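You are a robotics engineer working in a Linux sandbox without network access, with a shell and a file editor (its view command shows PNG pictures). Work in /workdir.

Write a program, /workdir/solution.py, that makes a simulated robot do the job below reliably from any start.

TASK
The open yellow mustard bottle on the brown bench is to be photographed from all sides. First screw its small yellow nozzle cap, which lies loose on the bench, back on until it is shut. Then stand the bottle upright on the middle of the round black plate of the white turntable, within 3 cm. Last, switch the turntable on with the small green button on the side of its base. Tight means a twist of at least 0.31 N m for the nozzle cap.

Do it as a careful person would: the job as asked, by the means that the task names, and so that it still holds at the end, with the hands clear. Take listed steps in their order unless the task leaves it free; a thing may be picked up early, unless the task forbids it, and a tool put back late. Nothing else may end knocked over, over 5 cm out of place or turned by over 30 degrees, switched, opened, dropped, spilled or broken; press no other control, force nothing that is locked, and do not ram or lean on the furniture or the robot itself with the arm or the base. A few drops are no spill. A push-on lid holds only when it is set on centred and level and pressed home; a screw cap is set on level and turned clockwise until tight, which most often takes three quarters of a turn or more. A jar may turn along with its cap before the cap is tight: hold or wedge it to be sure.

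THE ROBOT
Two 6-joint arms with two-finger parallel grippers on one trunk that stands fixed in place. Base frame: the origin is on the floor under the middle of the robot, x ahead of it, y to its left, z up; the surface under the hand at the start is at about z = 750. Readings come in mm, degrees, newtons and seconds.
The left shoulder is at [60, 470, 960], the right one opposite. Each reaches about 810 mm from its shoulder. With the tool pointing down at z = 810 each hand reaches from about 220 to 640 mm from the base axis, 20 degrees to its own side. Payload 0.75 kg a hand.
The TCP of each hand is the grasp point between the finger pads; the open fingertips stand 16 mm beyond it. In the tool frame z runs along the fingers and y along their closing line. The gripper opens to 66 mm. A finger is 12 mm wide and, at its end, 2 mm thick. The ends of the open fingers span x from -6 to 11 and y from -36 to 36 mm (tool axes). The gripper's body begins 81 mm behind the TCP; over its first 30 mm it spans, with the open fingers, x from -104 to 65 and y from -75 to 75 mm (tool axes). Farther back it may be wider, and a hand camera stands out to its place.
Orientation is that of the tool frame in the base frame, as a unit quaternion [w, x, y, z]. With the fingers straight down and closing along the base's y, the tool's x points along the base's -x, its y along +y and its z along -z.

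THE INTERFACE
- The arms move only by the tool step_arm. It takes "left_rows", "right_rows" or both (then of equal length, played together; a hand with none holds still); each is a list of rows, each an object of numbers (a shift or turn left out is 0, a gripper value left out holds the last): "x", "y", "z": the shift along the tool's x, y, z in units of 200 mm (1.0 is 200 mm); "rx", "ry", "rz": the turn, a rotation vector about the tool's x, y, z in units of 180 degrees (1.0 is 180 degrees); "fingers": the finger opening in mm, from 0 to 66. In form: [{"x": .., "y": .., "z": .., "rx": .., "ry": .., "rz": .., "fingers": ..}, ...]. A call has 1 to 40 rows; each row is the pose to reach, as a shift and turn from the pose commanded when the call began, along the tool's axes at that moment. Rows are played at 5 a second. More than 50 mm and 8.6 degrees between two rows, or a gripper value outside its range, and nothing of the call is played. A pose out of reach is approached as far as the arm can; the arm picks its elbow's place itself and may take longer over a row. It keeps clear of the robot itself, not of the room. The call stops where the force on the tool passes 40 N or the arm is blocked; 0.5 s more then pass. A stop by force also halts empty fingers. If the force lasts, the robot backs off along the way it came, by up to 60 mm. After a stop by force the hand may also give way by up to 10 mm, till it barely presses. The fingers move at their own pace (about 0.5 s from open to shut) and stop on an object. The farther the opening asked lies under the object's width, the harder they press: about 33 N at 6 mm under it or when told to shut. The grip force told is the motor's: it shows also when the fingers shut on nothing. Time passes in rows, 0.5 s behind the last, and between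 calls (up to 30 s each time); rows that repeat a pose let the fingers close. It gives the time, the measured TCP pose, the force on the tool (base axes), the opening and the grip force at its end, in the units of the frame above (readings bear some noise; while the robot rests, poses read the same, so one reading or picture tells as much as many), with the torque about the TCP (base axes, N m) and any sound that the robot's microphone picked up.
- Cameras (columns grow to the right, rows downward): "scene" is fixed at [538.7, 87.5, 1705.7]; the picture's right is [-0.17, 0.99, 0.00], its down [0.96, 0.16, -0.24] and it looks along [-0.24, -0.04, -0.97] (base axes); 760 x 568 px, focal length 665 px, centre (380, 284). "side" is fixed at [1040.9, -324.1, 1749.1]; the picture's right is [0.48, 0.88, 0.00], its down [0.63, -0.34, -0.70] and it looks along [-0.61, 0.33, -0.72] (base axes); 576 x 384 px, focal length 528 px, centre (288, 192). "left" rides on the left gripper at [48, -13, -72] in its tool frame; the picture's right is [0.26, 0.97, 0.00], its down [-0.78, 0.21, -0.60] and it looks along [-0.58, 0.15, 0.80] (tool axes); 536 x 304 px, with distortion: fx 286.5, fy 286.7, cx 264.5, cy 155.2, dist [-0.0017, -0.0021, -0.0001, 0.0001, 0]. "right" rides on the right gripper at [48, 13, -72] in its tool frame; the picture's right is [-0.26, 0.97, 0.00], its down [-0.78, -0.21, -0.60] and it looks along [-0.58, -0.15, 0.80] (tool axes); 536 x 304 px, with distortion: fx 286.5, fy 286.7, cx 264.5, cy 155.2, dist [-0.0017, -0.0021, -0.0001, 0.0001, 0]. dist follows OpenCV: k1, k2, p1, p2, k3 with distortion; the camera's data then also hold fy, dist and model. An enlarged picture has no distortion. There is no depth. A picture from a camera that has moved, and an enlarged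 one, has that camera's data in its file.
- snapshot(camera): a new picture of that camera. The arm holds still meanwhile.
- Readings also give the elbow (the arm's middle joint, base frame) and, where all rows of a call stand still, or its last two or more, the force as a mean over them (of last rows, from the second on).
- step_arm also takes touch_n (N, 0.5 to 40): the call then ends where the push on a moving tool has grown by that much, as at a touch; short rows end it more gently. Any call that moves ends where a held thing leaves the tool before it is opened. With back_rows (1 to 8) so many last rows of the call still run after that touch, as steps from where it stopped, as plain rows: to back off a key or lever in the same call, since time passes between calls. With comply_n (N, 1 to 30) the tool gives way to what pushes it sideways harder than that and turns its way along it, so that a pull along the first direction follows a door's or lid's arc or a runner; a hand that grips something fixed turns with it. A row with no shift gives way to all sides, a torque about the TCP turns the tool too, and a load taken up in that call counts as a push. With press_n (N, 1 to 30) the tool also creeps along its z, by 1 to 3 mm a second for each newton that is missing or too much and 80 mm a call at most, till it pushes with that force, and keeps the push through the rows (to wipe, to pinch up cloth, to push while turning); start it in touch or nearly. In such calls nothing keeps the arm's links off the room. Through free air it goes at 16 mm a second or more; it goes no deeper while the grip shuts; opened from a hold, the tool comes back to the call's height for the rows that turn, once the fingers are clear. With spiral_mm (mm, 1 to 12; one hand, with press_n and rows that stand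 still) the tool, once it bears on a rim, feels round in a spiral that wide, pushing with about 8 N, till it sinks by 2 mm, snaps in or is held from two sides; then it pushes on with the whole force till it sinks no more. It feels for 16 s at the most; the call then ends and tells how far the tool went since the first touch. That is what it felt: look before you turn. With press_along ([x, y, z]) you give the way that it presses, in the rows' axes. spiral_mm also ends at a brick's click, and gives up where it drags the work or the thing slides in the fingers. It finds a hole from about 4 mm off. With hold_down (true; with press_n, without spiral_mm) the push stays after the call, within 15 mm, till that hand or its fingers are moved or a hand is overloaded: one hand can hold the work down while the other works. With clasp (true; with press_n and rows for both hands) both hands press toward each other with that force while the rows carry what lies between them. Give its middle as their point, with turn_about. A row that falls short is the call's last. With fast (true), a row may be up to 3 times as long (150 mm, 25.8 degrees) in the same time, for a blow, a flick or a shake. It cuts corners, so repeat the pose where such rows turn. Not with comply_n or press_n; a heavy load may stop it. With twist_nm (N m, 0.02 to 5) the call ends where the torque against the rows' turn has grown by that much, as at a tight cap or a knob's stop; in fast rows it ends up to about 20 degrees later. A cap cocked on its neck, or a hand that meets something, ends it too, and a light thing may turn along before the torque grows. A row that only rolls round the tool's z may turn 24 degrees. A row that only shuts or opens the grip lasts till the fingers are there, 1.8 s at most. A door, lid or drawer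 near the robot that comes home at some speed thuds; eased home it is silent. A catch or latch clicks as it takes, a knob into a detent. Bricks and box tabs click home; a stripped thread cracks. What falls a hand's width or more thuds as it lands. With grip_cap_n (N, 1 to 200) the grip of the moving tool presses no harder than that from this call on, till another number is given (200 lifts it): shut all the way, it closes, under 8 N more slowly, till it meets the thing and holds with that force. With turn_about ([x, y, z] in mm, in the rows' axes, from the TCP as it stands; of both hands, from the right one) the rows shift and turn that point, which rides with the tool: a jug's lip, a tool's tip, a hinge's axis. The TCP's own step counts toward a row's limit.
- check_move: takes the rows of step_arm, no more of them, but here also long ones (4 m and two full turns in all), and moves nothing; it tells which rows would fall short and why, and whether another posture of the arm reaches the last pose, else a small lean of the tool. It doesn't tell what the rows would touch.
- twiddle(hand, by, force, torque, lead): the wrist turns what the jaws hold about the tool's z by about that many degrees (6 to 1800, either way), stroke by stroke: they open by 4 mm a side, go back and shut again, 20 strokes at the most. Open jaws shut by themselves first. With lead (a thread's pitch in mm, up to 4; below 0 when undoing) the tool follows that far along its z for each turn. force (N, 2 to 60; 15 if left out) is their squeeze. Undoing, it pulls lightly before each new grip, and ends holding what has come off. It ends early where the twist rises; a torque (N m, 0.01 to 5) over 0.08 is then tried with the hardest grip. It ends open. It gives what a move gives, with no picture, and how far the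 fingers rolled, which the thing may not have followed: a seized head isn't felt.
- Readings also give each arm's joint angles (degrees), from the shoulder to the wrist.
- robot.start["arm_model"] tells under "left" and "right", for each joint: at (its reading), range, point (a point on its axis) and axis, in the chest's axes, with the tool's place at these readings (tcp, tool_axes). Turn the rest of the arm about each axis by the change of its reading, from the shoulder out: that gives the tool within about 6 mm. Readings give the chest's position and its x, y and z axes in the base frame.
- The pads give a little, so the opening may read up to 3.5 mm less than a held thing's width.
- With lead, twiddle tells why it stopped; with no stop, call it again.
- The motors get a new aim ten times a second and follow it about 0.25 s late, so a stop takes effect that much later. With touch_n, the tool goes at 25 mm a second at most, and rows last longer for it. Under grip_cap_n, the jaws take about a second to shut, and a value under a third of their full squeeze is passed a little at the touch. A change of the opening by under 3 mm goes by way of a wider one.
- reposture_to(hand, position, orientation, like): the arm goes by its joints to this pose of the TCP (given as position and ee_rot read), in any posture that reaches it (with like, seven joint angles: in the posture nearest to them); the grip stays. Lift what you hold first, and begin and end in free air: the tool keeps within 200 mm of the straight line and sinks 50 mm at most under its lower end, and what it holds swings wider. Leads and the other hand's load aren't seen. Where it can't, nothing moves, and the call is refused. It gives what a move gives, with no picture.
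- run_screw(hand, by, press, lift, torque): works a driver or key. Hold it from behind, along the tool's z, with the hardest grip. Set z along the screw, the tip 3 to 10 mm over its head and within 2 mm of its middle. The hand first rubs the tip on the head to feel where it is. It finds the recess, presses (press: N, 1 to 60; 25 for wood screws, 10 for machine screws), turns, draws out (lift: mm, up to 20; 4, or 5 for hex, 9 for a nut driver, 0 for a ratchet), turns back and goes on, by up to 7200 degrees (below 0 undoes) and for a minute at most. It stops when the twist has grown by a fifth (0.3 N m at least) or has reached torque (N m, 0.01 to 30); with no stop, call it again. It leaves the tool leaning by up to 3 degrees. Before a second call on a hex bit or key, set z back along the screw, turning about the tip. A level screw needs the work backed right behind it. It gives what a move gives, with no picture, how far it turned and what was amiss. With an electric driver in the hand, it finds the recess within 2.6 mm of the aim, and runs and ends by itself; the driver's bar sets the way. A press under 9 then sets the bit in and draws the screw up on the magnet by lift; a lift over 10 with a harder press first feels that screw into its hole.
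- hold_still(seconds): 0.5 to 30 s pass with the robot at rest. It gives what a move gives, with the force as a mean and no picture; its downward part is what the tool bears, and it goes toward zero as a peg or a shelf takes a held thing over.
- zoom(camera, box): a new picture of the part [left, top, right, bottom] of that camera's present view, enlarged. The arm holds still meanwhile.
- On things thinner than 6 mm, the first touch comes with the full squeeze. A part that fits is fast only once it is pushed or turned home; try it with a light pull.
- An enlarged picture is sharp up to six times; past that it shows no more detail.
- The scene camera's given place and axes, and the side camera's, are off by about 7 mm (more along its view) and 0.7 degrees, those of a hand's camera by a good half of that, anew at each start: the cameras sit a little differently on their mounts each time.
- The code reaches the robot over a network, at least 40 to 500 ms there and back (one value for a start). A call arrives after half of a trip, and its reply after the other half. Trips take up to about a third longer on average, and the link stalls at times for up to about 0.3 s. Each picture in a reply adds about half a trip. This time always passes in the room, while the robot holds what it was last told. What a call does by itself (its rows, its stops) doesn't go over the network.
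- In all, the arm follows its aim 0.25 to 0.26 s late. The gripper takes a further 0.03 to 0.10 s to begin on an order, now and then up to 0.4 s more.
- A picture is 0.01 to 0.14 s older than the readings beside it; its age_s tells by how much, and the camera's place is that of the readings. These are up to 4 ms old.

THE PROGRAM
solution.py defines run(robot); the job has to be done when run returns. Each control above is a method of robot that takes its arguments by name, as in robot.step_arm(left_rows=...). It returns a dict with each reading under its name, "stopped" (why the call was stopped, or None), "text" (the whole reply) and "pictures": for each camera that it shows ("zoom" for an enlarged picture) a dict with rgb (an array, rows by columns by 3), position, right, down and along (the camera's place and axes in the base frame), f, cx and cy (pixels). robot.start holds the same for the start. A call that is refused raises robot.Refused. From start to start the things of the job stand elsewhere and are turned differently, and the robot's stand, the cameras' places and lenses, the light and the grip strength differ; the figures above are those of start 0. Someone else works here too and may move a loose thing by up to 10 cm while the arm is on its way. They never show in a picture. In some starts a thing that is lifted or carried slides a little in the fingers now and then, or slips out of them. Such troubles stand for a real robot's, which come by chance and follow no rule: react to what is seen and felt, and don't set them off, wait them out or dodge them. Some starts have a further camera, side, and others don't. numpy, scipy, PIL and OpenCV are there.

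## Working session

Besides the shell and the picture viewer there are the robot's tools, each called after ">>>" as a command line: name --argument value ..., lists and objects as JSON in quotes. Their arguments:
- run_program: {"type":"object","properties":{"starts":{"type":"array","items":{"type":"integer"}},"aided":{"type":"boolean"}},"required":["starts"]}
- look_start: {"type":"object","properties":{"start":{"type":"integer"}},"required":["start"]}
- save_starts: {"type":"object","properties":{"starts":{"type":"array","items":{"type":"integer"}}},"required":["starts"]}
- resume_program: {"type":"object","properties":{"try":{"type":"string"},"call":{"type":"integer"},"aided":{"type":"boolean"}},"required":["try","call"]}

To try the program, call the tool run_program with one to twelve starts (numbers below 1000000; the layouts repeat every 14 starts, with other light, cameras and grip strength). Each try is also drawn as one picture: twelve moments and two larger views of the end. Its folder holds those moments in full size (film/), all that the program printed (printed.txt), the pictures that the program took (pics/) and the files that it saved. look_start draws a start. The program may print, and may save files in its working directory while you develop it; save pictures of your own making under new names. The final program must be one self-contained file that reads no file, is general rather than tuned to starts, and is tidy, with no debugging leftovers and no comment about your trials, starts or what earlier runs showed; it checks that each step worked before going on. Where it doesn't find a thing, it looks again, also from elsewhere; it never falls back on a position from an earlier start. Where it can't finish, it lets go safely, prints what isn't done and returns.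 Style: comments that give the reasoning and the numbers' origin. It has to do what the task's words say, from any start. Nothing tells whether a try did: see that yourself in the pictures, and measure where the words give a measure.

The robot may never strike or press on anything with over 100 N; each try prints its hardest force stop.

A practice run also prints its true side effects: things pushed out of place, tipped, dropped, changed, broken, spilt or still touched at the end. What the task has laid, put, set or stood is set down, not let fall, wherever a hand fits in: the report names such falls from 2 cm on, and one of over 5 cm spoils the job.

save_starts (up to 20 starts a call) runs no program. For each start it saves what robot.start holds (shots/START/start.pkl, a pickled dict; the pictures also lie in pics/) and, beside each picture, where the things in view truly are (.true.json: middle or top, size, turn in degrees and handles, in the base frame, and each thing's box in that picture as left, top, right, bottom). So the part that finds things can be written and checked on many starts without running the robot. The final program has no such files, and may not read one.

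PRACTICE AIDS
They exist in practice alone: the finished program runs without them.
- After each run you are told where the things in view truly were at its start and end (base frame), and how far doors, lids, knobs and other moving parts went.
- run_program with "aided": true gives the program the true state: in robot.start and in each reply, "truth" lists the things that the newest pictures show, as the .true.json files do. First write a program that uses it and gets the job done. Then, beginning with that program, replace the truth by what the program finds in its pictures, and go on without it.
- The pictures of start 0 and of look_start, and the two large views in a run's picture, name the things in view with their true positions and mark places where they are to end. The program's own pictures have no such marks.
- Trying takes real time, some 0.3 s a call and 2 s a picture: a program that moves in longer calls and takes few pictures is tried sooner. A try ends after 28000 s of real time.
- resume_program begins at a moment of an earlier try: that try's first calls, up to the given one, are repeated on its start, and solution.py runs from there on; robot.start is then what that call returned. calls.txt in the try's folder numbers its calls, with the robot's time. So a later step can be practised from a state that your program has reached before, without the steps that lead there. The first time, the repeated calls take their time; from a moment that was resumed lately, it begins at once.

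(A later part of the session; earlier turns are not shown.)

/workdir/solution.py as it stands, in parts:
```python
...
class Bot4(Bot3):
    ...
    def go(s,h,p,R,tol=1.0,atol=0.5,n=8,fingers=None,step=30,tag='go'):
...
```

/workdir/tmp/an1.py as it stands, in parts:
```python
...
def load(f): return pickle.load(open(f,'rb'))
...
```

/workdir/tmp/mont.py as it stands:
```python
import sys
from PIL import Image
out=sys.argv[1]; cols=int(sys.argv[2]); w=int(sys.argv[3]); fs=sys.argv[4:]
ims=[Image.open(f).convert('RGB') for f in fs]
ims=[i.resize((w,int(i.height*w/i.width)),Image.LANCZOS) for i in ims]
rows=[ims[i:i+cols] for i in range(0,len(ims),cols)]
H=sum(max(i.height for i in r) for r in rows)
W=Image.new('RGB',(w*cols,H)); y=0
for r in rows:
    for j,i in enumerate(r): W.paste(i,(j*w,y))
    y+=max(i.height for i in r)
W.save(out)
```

```bash
cd /workdir
mkdir -p src; cat > src/a_motion.py <<'E'
import cv2
import numpy as np
from scipy.optimize import least_squares
from scipy.spatial.transform import Rotation

# ---------------------------------------------------------------- frames

UP = np.array([0.0, 0.0, 1.0])
BENCH_Z = 750.0


def turn(axis, degrees):
    """Rotation matrix about the x (0), y (1) or z (2) axis."""
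    c, s = np.cos(np.radians(degrees)), np.sin(np.radians(degrees))
    i, j = (axis + 1) % 3, (axis + 2) % 3
    m = np.eye(3)
    m[i, i], m[i, j], m[j, i], m[j, j] = c, -s, s, c
    return m


def from_rotvec(degrees):
    return Rotation.from_rotvec(degrees, degrees=True).as_matrix()


def to_rotvec(matrix):
    return Rotation.from_matrix(matrix).as_rotvec(degrees=True)


def swing(a, b):
    """The smallest rotation that takes direction a to direction b."""
    axis = np.cross(a, b)
    sine = np.linalg.norm(axis)
    return from_rotvec(axis / max(sine, 1e-12) * np.degrees(np.arctan2(sine, np.dot(a, b))))


def wrap(degrees, period=360.0):
    return (degrees + period / 2) % period - period / 2


def bearing(vector):
    return np.degrees(np.arctan2(vector[1], vector[0]))


def level(heading):
    """Horizontal unit vector of that heading."""
    return turn(2, heading)[:, 0]


def tool_axes(heading, pitch):
    """Tool pointing `pitch` below level along `heading`, closing sideways, camera underneath."""
    return turn(2, heading) @ turn(1, pitch - 90) @ np.diag([-1.0, 1.0, -1.0])


# ---------------------------------------------------------------- arm kinematics

# Link lengths and the upper arm's crank are those of robot.start["arm_model"].
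SHOULDER = {"left": np.array([60.0, 470.0, 960.0]), "right": np.array([60.0, -470.0, 960.0])}
SENSE = {"left": -1.0, "right": 1.0}
UPPER_ARM, FOREARM, HAND, CRANK = 305.9, 300.0, 199.7, 11.23
FLANGE = np.array([[0.0, 0.0, 1.0], [0.0, 1.0, 0.0], [-1.0, 0.0, 0.0]])


def forward(hand, q):
    """TCP pose for the joints base, shoulder, elbow, forearm roll, wrist pitch, wrist roll."""
    base = turn(2, SENSE[hand] * q[0])
    elbow = SHOULDER[hand] + UPPER_ARM * (base @ turn(1, q[1] + CRANK - 90))[:, 0]
    forearm = base @ turn(1, q[1] + q[2] - 90)
    axes = forearm @ turn(0, SENSE[hand] * q[3]) @ turn(1, q[4]) @ turn(0, SENSE[hand] * q[5]) @ FLANGE
    return elbow + FOREARM * forearm[:, 0] + HAND * axes[:, 2], axes


def inverse(hand, position, axes, near=None):
    """Joints for a TCP pose, the wrist nearest to `near`; out of reach the elbow comes out straight."""
    wrist = position - HAND * axes[:, 2] - SHOULDER[hand]
    bend = np.arccos(np.clip((wrist @ wrist - UPPER_ARM**2 - FOREARM**2) / (2 * UPPER_ARM * FOREARM), -1, 1))
    rise = np.arctan2(wrist[2], np.hypot(*wrist[:2]))
    rise += np.arctan2(FOREARM * np.sin(bend), UPPER_ARM + FOREARM * np.cos(bend))
    heading, shoulder, elbow = bearing(wrist), 90 - CRANK - np.degrees(rise), np.degrees(bend) + CRANK
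    m = (turn(2, heading) @ turn(1, shoulder + elbow - 90)).T @ axes @ FLANGE.T
    roll, spin = bearing([-m[2, 0], m[1, 0]]), bearing([m[0, 2], m[0, 1]])
    pitch = np.degrees(np.arccos(np.clip(m[0, 0], -1, 1)))
    s = SENSE[hand]
    options = [np.array([s * heading, shoulder, elbow, s * wrap(roll + flip), sign * pitch, s * wrap(spin + flip)])
               for flip, sign in ((0, 1), (180, -1))]
    return min(options, key=lambda q: abs(q[3] - (0.0 if near is None else near[3])))
E
cat > src/b_arm.py <<'E'


# ---------------------------------------------------------------- moving an arm

# Friction lets each joint rest anywhere in a band round its command. These are the bands' half widths in
# degrees, found by reversing one joint at a time; the shoulder's is worth 9 mm of height at the hand.
HALF_BAND = np.array([0.18, 1.0, 0.5, 0.15, 0.3, 0.15])


class Session:
    """The robot and its newest readings."""

    def __init__(self, robot):
        self.robot = robot
        self.readings = robot.start

    def call(self, control, **arguments):
        reply = getattr(self.robot, control)(**arguments)
        if "left_position" in reply:
            self.readings = reply
        return reply


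class Arm:
    """One arm, moved to poses as its motors read them, with the joints' friction allowed for."""

    def __init__(self, session, hand):
        self.session, self.hand = session, hand
        self.command = self.pose
        self.sag = np.zeros(6)  # middle of each joint's band, as command minus reading; learnt from every move

    def read(self, name):
        return self.session.readings[f"{self.hand}_{name}"]

    @property
    def pose(self):
        w, x, y, z = self.read("ee_rot")
        return np.array(self.read("position")), Rotation.from_quat([x, y, z, w]).as_matrix()

    @property
    def joints(self):
        return inverse(self.hand, *self.pose, near=np.delete(self.read("joint angles"), 2))

    @property
    def lag(self):
        q = self.joints
        return wrap(inverse(self.hand, *self.command, near=q) - q)

    def play(self, poses, fingers=None, **options):
        """Command these poses as rows; returns why the call was stopped, or None."""
        origin, axes = self.command
        rows = []
        for position, orientation in poses:
            shift, twist = axes.T @ (position - origin) / 200, to_rotvec(axes.T @ orientation) / 180
            rows.append(dict(zip(("x", "y", "z", "rx", "ry", "rz"), map(float, (*shift, *twist)))))
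            if fingers is not None:
                rows[-1]["fingers"] = float(fingers)
        stopped = self.session.call("step_arm", **{f"{self.hand}_rows": rows}, **options)["stopped"]
        self.command = self.pose if stopped else poses[-1]
        return stopped

    def move(self, position, axes, step=30.0, **options):
        """Go in a straight line, `step` mm a row, each joint's command led by its friction band."""
        start, start_axes = self.pose
        twist = to_rotvec(axes @ start_axes.T)
        count = int(min(39, max(2, np.ceil(np.linalg.norm(position - start) / step), np.ceil(np.linalg.norm(twist) / 5))))
        q = before = self.joints
        side = np.clip((self.lag - self.sag) / HALF_BAND, -1, 1)
        poses = []
        for share in np.arange(1, count + 1) / count:
            ahead = inverse(self.hand, start + share * (position - start), from_rotvec(share * twist) @ start_axes, q)
            side = np.clip(side + wrap(ahead - q) / HALF_BAND, -1, 1)
            q = ahead
            poses.append(forward(self.hand, q + self.sag + side * HALF_BAND))
        stopped = self.play(poses + poses[-1:], **options)
        if not stopped:
            self.learn(before)
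        return stopped

    def learn(self, before):
        """A joint that has just slid rests at its band's edge, which tells where the band lies."""
        q, lag = self.joints, self.lag
        moved = wrap(q - before)
        sag = np.where(abs(moved) > 1.0, lag - np.sign(moved) * HALF_BAND, self.sag)
        self.sag = np.clip(sag, lag - 1.3 * HALF_BAND, lag + 1.3 * HALF_BAND)
        if abs(q[4]) < 15:  # with the wrist straight its two rolls cannot be told apart
            self.sag[[3, 5]] = 0.0

    def nudge(self, shift, twist=(0.0, 0.0, 0.0), **options):
        """Shift and turn the command itself (base axes): small steps that do not jerk a stuck joint loose."""
        origin, axes = self.command
        count = int(max(2, np.ceil(np.linalg.norm(shift) / 6), np.ceil(np.linalg.norm(twist) / 3)))
        poses = [(origin + share * np.asarray(shift), from_rotvec(share * np.asarray(twist)) @ axes)
                 for share in np.arange(1, count + 1) / count]
        return self.play(poses + poses[-1:], **options)

    def settle(self, position, axes, across=1.5, height=4.0, tries=5):
        """Nudge until the reading is within these many mm of the pose, sideways and in height."""
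        for _ in range(tries):
            at, at_axes = self.pose
            miss, twist = position - at, to_rotvec(axes @ at_axes.T)
            if abs(miss[2]) <= height:
                if np.hypot(*miss[:2]) <= across and np.linalg.norm(twist) < 1.0:
                    return
                miss[2] = 0.0
            if self.nudge(miss, twist):
                return

    def relax(self):
        """Command the middle of every joint's band, so the arm neither pushes nor moves when it lets go."""
        goal, goal_axes = forward(self.hand, self.joints + self.sag)
        return self.nudge(goal - self.command[0], to_rotvec(goal_axes @ self.command[1].T))

    def repose(self, position, axes):
        """Swing by the joints to a pose in free air."""
        x, y, z, w = Rotation.from_matrix(axes).as_quat()
        like = np.insert(inverse(self.hand, position, axes), 2, 0.0)
        stopped = self.session.call("reposture_to", hand=self.hand, position=[float(v) for v in position],
                                    orientation=[float(v) for v in (w, x, y, z)], like=[float(v) for v in like])["stopped"]
        self.command = self.pose if stopped else (np.array(position, float), axes)
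        return stopped

    def fingers(self, opening, **options):
        """Set the opening and wait for it; returns the opening reached."""
        self.play([self.command] * 4, fingers=opening, **options)
        return self.read("opening")
E
cat > src/dev.py <<'E'


# ---- dev helpers
import pickle
from PIL import Image
np.set_printoptions(suppress=True, linewidth=200, precision=1)
def dproj(c,P):
    d=np.array(P,float)-c['position']; z=d@c['along']
    return np.stack([c['cx']+c['f']*(d@c['right'])/z, c['cy']+c['f']*(d@c['down'])/z],-1)
def dkeep(s,o,cam,name):
    p=o['pictures'][cam]; Image.fromarray(p['rgb']).save(name+'.png')
    pickle.dump({'pic':p,'read':{k:v for k,v in s.readings.items() if k!='pictures'},'truth':o.get('truth')},open(name+'.pkl','wb')); return p
def dsnap(s,cam,name): return dkeep(s,s.call('snapshot',camera=cam),cam,name)
def dzoom(s,cam,c,P,w,name,asp=1.0):
    u,v=dproj(c,P); H,W=c['rgb'].shape[:2]
    return dkeep(s,s.call('zoom',camera=cam,box=[int(x) for x in (max(0,u-w),max(0,v-w*asp),min(W,u+w),min(H,v+w*asp))]),'zoom',name)
def dtruth(s,cam='scene',name='t',show=('nozzle cap','mustard bottle')):
    o=s.call('snapshot',camera=cam); dkeep(s,o,cam,name); T={}
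    for t in o.get('truth') or []: T.setdefault(t['name'],t)
    print('   T',name,' | '.join(f"{n[:3]} {T[n]['centre']} y{T[n]['yaw']} t{T[n]['tilt']}" for n in show if n in T)); return T
def dsay(a,tag='',p=None,R=None):
    o=a.session.readings; ex=[l for l in o['text'].split('\n') if not l.startswith(('left','right','chest','time'))]
    e='' if p is None else f"err {a.pose[0]-p} {to_rotvec(a.pose[1]@R.T)}"
    print(tag,a.hand[0],a.pose[0],e,'q',np.round(a.joints),'lag',a.lag,'F',a.read('contact_force'),'Tz',a.read('wrist_torque')[2],'op',a.read('opening'),o['stopped'] or '',ex or '')
E
cat > tmp/e7.py <<'E'
def run(robot):
    s=Session(robot); L,R=Arm(s,'left'),Arm(s,'right')
    T={t['name']:t for t in robot.start['truth']}
    bot=np.array(T['mustard bottle']['centre']); A=np.array
    def mv(a,p,ax,tag='mv'): p=A(p,float); a.move(p,ax); dsay(a,tag,p,ax)
    def rp(a,p,ax): p=A(p,float); a.repose(p,ax); dsay(a,'rp',p,ax)
    rp(L,[260,400,1100],tool_axes(-20,90)); D=tool_axes(20,90)
    # does reposture set the command to the target?
    for z in (1150,1000):
        rp(R,[260,-400,z],D); rp(R,[260,-400,1080],D); R.nudge([0,0,-50]); dsay(R,'down')
    sc=dsnap(s,'scene','scene'); dzoom(s,'scene',sc,bot,70,'b_scene'); sd=dsnap(s,'side','side'); dzoom(s,'side',sd,bot,50,'b_side')
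    k=0
    for a,hds in ((R,(0,30,60,90)),(L,(-90,-60))):
        for hd in hds:
            ax=tool_axes(hd,42); p=np.r_[bot[:2],850]-level(hd)*115
            if hd==hds[0]: rp(a,p+[0,0,130],ax)
            mv(a,p,ax); dsnap(s,a.hand,f'b_{k:02d}'); k+=1
        hd=hds[-1]
        mv(a,np.r_[bot[:2],835]-level(hd)*115,tool_axes(hd,20)); dsnap(s,a.hand,f'b_{k:02d}'); k+=1
        mv(a,np.r_[bot[:2],1000]-level(hd)*115,tool_axes(hd,20))
        if a is R:
            ax=tool_axes(45,90); p=np.r_[bot[:2],1000]-level(45)*45
            rp(a,p,ax); mv(a,p-[0,0,40],ax); c=dsnap(s,a.hand,f'b_{k:02d}'); dzoom(s,a.hand,c,bot+[0,0,80],70,'neck',.7); k+=1
            rp(R,[260,-400,1080],D)
E
cat src/a_motion.py src/b_arm.py src/dev.py tmp/e7.py > solution.py; python3 -c "
from solution import *
q=np.array([40,20,80,30,-50,70.])
for h in SENSE: print(inverse(h,*forward(h,q)))
import pickle
s=pickle.load(open('shots/0/start.pkl','rb'))
print(forward('left',np.delete(s['left_joint angles'],2)))"
```

```text
[ 40.  20.  80.  30. -50.  70.]
[ 40.  20.  80.  30. -50.  70.]
(array([ 369.9,  194.9, 1037.1]), array([[-1.,  0., -0.],
       [ 0.,  1.,  0.],
       [ 0.,  0., -1.]]))
```

>>> run_program --starts '[7]' --aided true

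```text
start 7: the program crashed; ended at 22 s after 19 calls; force stops 0; side effects: none; picture: runs/010_start7/film.png
truly, at the start (base frame, mm): mustard bottle middle [391.0, -55.0, 830.0], turned 180.0 degrees; photo turntable top [470.0, 150.0, 797.0], turned 0.0 degrees; turntable button middle [373.0, 92.0, 769.0], slid to -0.0 (shut 0.0, open 2.0); nozzle cap middle [287.0, -180.0, 767.0], turned 180.0 degrees; turntable plate middle [470.0, 150.0, 793.0], turned to -0.0 degrees (shut 0.0, open 90.0); soup can middle [507.0, -280.0, 801.0], turned 180.0 degrees; photo turntable middle [470.0, 150.0, 768.0], turned -90.0 degrees; battery pack middle [576.0, 150.0, 769.0], turned -90.0 degrees
truly, at the end (base frame, mm): mustard bottle middle [391.0, -55.0, 830.0], turned 180.0 degrees; photo turntable top [470.0, 150.0, 797.0], turned 0.0 degrees; turntable button middle [373.0, 92.0, 769.0], slid to -0.0 (shut 0.0, open 2.0); nozzle cap middle [287.0, -180.0, 767.0], turned 180.0 degrees; turntable plate middle [470.0, 150.0, 793.0], turned to -0.0 degrees (shut 0.0, open 90.0); photo turntable middle [470.0, 150.0, 768.0], turned -90.0 degrees; battery pack middle [576.0, 150.0, 769.0], turned -90.0 degrees
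truly, parts that move: turntable button slides from 0 (shut) to 2 (open) mm: -0 at the start, -0 to -0 on the way, -0 at the end; turntable plate turns from 0 (shut) to 90 (open) degrees: -0 at the start, -0 to -0 on the way, -0 at the end
3]  q [ 19. -27. 123.  -0.  86.  -1.] lag [ 0.1 -0.5 -0.5  0.  -0.1  0. ] F [8.7, 4.3, 5.6] Tz -0.04 op 66.1  
rp r [ 259.3 -400.6 1001.2] err [-0.7 -0.6  1.2] [0. 0. 0.] q [ 19. -27. 127.   0.  80.  -1.] lag [ 0.1  0.2  0.1  0.  -0.3  0.1] F [0.2, -1.3, 5.3] Tz 0.04 op 66.1  
rp r [ 259.8 -399.9 1072.4] err [-0.2  0.1 -7.6] [-0.4  1.1  0.1] q [ 19. -27. 114.  -0.  95.  -1.] lag [-0.1 -0.6 -1.   0.   0.5  0.1] F [-0.3, -0.3, -8.0] Tz 0.03 op 66.1  
down r [ 260.1 -400.2 1027.4]  q [ 19. -27. 122.   0.  86.  -1.] lag [ 0.1 -0.6 -0.1 -0.  -0.1 -0. ] F [6.9, 2.7, 5.8] Tz 0.04 op 66.1  
rp r [275.6 -60.  973.7] err [-0.4 -5.  -6.3] [-1.3  0.6 -0.3] q [ 81.  17.  97. -52.  69. 101.] lag [ 0.2 -0.2 -0.7 -0.6 -0.4  0.5] F [-3.1, -13.1, 0.1] Tz -0.33 op 66.1  
mv r [271.2 -57.7 838.2] err [ -4.8  -2.7 -11.8] [-1.4  0.8  0.1] q [ 81.  31. 103. -60.  57. 121.] lag [-0.2 -0.3  0.4 -0.9 -0.2  0.4] F [0.1, 0.5, 5.4] Tz -0.07 op 66.1  
mv r [ 290.8 -112.6  853.6] err [-0.6 -0.1  3.6] [ 0.2 -0.4  0.1] q [  70.   15.  132. -102.   30.  133.] lag [-0.4 -1.7  0.2 -1.2 -0.5  0.8] F [1.9, 12.7, -8.6] Tz -0.3 op 66.1  
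mv r [ 318.6 -140.4  849.7] err [-14.9  14.2  -0.3] [-0.6 -0.  -9.7] q [  53.   11.  138. -173.   17.  174.] lag [ -10.1   -0.8   -0.7  132.8  -37.5 -148.2] F [5.2, 9.7, -9.5] Tz -0.08 op 66.1  
Traceback (most recent call last):
  File "solution.py", line 252, in run
    mv(a,p,ax); dsnap(s,a.hand,f'b_{k:02d}'); k+=1
    ~~^^^^^^^^
  File "solution.py", line 240, in mv
    def mv(a,p,ax,tag='mv'): p=A(p,float); a.move(p,ax); dsay(a,tag,p,ax)
                                           ~~~~~~^^^^^^
  File "solution.py", line 160, in move
    stopped = self.play(poses + poses[-1:], **options)
  File "solution.py", line 143, in play
    stopped = self.session.call("step_arm", **{f"{self.hand}_rows": rows}, **options)["stopped"]
              ~~~~~~~~~~~~~~~~~^^^^^^^^^^^^^^^^^^^^^^^^^^^^^^^^^^^^^^^^^^^^^^^^^^^^^^
  File "solution.py", line 103, in call
    reply = getattr(self.robot, control)(**arguments)
Refused: row 1 steps farther than a row can; nothing moved
```

```bash
cd /workdir; grep -E "^(down|rp)" runs/010_start7/printed.txt | cut -c1-90 | head -8; python3 - <<'E'
s=open('tmp/e7.py').read()
s=s[:s.index("    # does reposture")]+'''    rp(R,[260,-400,1080],D)
    sc=dsnap(s,'scene','scene'); dzoom(s,'scene',sc,bot,70,'b_scene'); sd=dsnap(s,'side','side'); dzoom(s,'side',sd,bot,50,'b_side')
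    k=0
    for a,hds in ((R,((0,42),(25,55),(50,20),(90,45))),(L,((-95,45),(-58,15)))):
        for hd,pt in hds:
            ax=tool_axes(hd,pt); p=np.r_[bot[:2],840 if pt<30 else 860]-level(hd)*110
            rp(a,p+[0,0,150],ax)
            mv(a,p,ax); dsnap(s,a.hand,f'b_{k:02d}'); k+=1
            mv(a,p+[0,0,150],ax)
        if a is R:
            ax=tool_axes(45,90); p=np.r_[bot[:2],1000]-level(45)*45
            rp(a,p,ax); mv(a,p-[0,0,40],ax); c=dsnap(s,a.hand,f'b_{k:02d}'); dzoom(s,a.hand,c,bot+[0,0,80],70,'neck',.7); k+=1
            rp(R,[260,-400,1080],D)
'''
open('tmp/e7.py','w').write(s)
E
cat src/a_motion.py src/b_arm.py src/dev.py tmp/e7.py > solution.py
```

```text
rp l [ 263.6  397.9 1096.7] err [ 3.6 -2.1 -3.3] [0.4 1.  0.2] q [ 20. -26. 108.  -0.  99.
rp r [ 264.7 -398.  1146.1] err [ 4.7  2.  -3.9] [-0.2  0.7  0. ] q [ 19. -24.  97.  -0. 1
rp r [ 261.9 -399.5 1076.7] err [ 1.9  0.5 -3.3] [-0.4  1.1  0. ] q [ 19. -27. 113.  -0.  
down r [ 258.5 -401.1 1025.3]  q [ 19. -27. 123.  -0.  86.  -1.] lag [ 0.1 -0.5 -0.5  0.  
rp r [ 259.3 -400.6 1001.2] err [-0.7 -0.6  1.2] [0. 0. 0.] q [ 19. -27. 127.   0.  80.  -
rp r [ 259.8 -399.9 1072.4] err [-0.2  0.1 -7.6] [-0.4  1.1  0.1] q [ 19. -27. 114.  -0.  
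down r [ 260.1 -400.2 1027.4]  q [ 19. -27. 122.   0.  86.  -1.] lag [ 0.1 -0.6 -0.1 -0.  
rp r [275.6 -60.  973.7] err [-0.4 -5.  -6.3] [-1.3  0.6 -0.3] q [ 81.  17.  97. -52.  69.
```

>>> run_program --starts '[7,21]' --aided true

```text
start 7: the program crashed; ended at 15 s after 14 calls; force stops 0; side effects: none; picture: runs/011_start7/film.png
truly, at the start (base frame, mm): mustard bottle middle [391.0, -55.0, 830.0], turned 180.0 degrees; photo turntable top [470.0, 150.0, 797.0], turned 0.0 degrees; turntable button middle [373.0, 92.0, 769.0], slid to -0.0 (shut 0.0, open 2.0); nozzle cap middle [287.0, -180.0, 767.0], turned 180.0 degrees; turntable plate middle [470.0, 150.0, 793.0], turned to -0.0 degrees (shut 0.0, open 90.0); soup can middle [507.0, -280.0, 801.0], turned 180.0 degrees; photo turntable middle [470.0, 150.0, 768.0], turned -90.0 degrees; battery pack middle [576.0, 150.0, 769.0], turned -90.0 degrees
truly, at the end (base frame, mm): mustard bottle middle [391.0, -55.0, 830.0], turned 180.0 degrees; photo turntable top [470.0, 150.0, 797.0], turned 0.0 degrees; turntable button middle [373.0, 92.0, 769.0], slid to -0.0 (shut 0.0, open 2.0); nozzle cap middle [287.0, -180.0, 767.0], turned 180.0 degrees; soup can middle [507.0, -280.0, 801.0], turned 180.0 degrees; turntable plate middle [470.0, 150.0, 793.0], turned to -0.0 degrees (shut 0.0, open 90.0); photo turntable middle [470.0, 150.0, 768.0], turned -90.0 degrees; battery pack middle [576.0, 150.0, 769.0], turned -90.0 degrees
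truly, parts that move: turntable button slides from 0 (shut) to 2 (open) mm: -0 at the start, -0 to -0 on the way, -0 at the end; turntable plate turns from 0 (shut) to 90 (open) degrees: -0 at the start, -0 to -0 on the way, -0 at the end
rp l [ 263.6  397.9 1096.7] err [ 3.6 -2.1 -3.3] [0.4 1.  0.2] q [ 20. -26. 108.  -0.  99.  -0.] lag [-0.3 -1.4  0.3  0.1 -0.  -0.4] F [10.5, -3.9, 4.8] Tz 0.0 op 65.9  
rp r [ 263.5 -398.6 1076.7] err [ 3.5  1.4 -3.3] [-0.3  0.6 -0.4] q [ 19. -27. 113.  -0.  95.  -0.] lag [-0.1 -1.1  0.2  0.1  0.2 -0.6] F [9.6, 4.0, 5.3] Tz -0.04 op 66.1  
rp r [ 280.5  -60.1 1003.1] err [-0.5 -5.1 -6.9] [-1.1  0.7 -0.3] q [ 80.  15.  94. -50.  71.  97.] lag [ 0.2 -0.  -1.  -0.6 -0.1  0.3] F [-2.3, -13.8, -1.0] Tz -0.29 op 66.1  
mv r [278.6 -59.9 846.6] err [ -2.4  -4.9 -13.4] [-1.5  0.7  0.1] q [ 80.  30. 103. -60.  57. 119.] lag [ 0.1 -0.3 -0.1 -0.4  0.1  0.1] F [0.9, 2.6, 5.2] Tz -0.3 op 66.1  
mv r [ 279.6  -54.7 1011.8] err [-1.4  0.3  1.8] [-0.1 -0.2 -0.4] q [ 80.  15.  92. -51.  72.  97.] lag [-0.2 -2.4 -0.6 -0.1 -0.1 -0.4] F [0.2, 0.0, -8.4] Tz 0.27 op 66.1  
rp r [ 291.2 -100.   996.1] err [ -0.1   1.5 -13.9] [-1.9  0.5 -0.4] q [ 69.   2. 107. -31.  51.  59.] lag [-0.3 -2.   0.1  0.4 -0.4 -0.7] F [4.4, 14.0, 0.5] Tz -0.18 op 66.1  
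mv r [ 289.6 -100.6  861.4] err [-1.7  0.9  1.4] [0.1 0.1 0.3] q [ 68.  14. 121. -54.  29.  88.] lag [-0.4 -0.1  0.3 -0.8 -0.6  0.4] F [1.3, 3.1, 6.2] Tz -0.26 op 66.1  
Traceback (most recent call last):
  File "solution.py", line 251, in run
    mv(a,p+[0,0,150],ax)
    ~~^^^^^^^^^^^^^^^^^^
  File "solution.py", line 240, in mv
    def mv(a,p,ax,tag='mv'): p=A(p,float); a.move(p,ax); dsay(a,tag,p,ax)
                                           ~~~~~~^^^^^^
  File "solution.py", line 160, in move
    stopped = self.play(poses + poses[-1:], **options)
  File "solution.py", line 143, in play
    stopped = self.session.call("step_arm", **{f"{self.hand}_rows": rows}, **options)["stopped"]
              ~~~~~~~~~~~~~~~~~^^^^^^^^^^^^^^^^^^^^^^^^^^^^^^^^^^^^^^^^^^^^^^^^^^^^^^
  File "solution.py", line 103, in call
    reply = getattr(self.robot, control)(**arguments)
Refused: row 1 steps farther than a row can; nothing moved

start 21: the program crashed; ended at 41 s after 31 calls; force stops 0; side effects: none; picture: runs/011_start21/film.png
truly, at the start (base frame, mm): mustard bottle middle [391.0, -55.0, 830.0], turned 180.0 degrees; photo turntable top [470.0, 150.0, 797.0], turned 0.0 degrees; turntable button middle [373.0, 92.0, 769.0], slid to -0.0 (shut 0.0, open 2.0); nozzle cap middle [287.0, -180.0, 767.0], turned -180.0 degrees; turntable plate middle [470.0, 150.0, 793.0], turned to -0.0 degrees (shut 0.0, open 90.0); photo turntable middle [470.0, 150.0, 768.0], turned -90.0 degrees; soup can middle [507.0, -280.0, 801.0], turned 180.0 degrees; battery pack middle [576.0, 150.0, 769.0], turned -90.0 degrees
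truly, at the end (base frame, mm): mustard bottle middle [391.0, -55.0, 830.0], turned 180.0 degrees; photo turntable top [470.0, 150.0, 797.0], turned 0.0 degrees; turntable button middle [373.0, 92.0, 769.0], slid to -0.0 (shut 0.0, open 2.0); turntable plate middle [470.0, 150.0, 793.0], turned to -0.0 degrees (shut 0.0, open 90.0); photo turntable middle [470.0, 150.0, 768.0], turned -90.0 degrees; battery pack middle [576.0, 150.0, 769.0], turned -90.0 degrees; nozzle cap middle [287.0, -180.0, 767.0], turned -180.0 degrees; soup can middle [507.0, -280.0, 801.0], turned 180.0 degrees
truly, parts that move: turntable button slides from 0 (shut) to 2 (open) mm: -0 at the start, -0 to -0 on the way, -0 at the end; turntable plate turns from 0 (shut) to 90 (open) degrees: -0 at the start, -0 to -0 on the way, -0 at the end
 -0.3] q [ 27.   5. 106.  48.  57. -86.] lag [-0.2  0.1 -1.   0.6  0.7 -0.4] F [-12.3, -5.4, -2.2] Tz -0.26 op 66.0  
mv r [ 391.3 -164.4  859.2] err [ 0.3  0.6 -0.8] [0.3 0.  0.1] q [  26.   21.  116.   68.   43. -116.] lag [-0.  -0.1  0.2  0.9 -0.4 -0.7] F [1.8, -0.2, 5.7] Tz 0.29 op 66.0  
mv r [ 390.7 -163.7 1010.8] err [-0.3  1.3  0.8] [ 0.7 -0.3  0.1] q [ 26.   5. 105.  50.  57. -87.] lag [ 0.  -2.  -1.1 -0.3  0.5  0.6] F [0.8, -0.1, -9.3] Tz -0.29 op 66.0  
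rp r [358.4 -88.9 993.7] err [-0.8 -2.1 -6.3] [-0.6  0.6  0. ] q [52. 26. 65.  0. 89.  7.] lag [ 0.1 -0.2 -0.8 -0.1  0.2  0.1] F [-12.3, -16.2, -6.3] Tz 0.02 op 66.0  
mv r [360.  -86.6 958.8] err [ 0.8  0.2 -1.2] [-0.5  0.3 -0.1] q [52. 28. 70. -0. 83.  7.] lag [ 0.3 -0.6  0.6 -0.1 -0.8  0.4] F [1.9, 1.7, 5.1] Tz 0.01 op 66.0  
rp r [ 263.8 -398.6 1076.2] err [ 3.8  1.4 -3.8] [-0.3  0.9  0.3] q [ 19. -26. 112.   0.  95.  -1.] lag [ 0.  -1.3  0.2 -0.   0.2  0.3] F [9.2, 4.1, 4.2] Tz -0.06 op 66.0  
rp l [ 398.4   58.9 1002.4] err [-2.2  4.3 -7.6] [1.1 1.  0. ] q [ 38.  20.  85.  45.  58. -76.] lag [ 0.2 -0.1 -0.9  0.4 -0.4 -0.3] F [-12.4, 11.1, -1.0] Tz -0.25 op 66.3  
mv l [396.3  58.4 843.7] err [ -4.3   3.8 -16.3] [ 1.3  1.2 -0.2] q [  38.   33.   96.   61.   43. -101.] lag [ 0.2 -0.4 -0.1  0.2 -0.2  0.2] F [3.6, -2.9, 5.4] Tz -0.33 op 66.3  
Traceback (most recent call last):
  File "solution.py", line 251, in run
    mv(a,p+[0,0,150],ax)
    ~~^^^^^^^^^^^^^^^^^^
  File "solution.py", line 240, in mv
    def mv(a,p,ax,tag='mv'): p=A(p,float); a.move(p,ax); dsay(a,tag,p,ax)
                                           ~~~~~~^^^^^^
  File "solution.py", line 160, in move
    stopped = self.play(poses + poses[-1:], **options)
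  File "solution.py", line 143, in play
    stopped = self.session.call("step_arm", **{f"{self.hand}_rows": rows}, **options)["stopped"]
              ~~~~~~~~~~~~~~~~~^^^^^^^^^^^^^^^^^^^^^^^^^^^^^^^^^^^^^^^^^^^^^^^^^^^^^^
  File "solution.py", line 103, in call
    reply = getattr(self.robot, control)(**arguments)
Refused: row 1 steps farther than a row can; nothing moved
```

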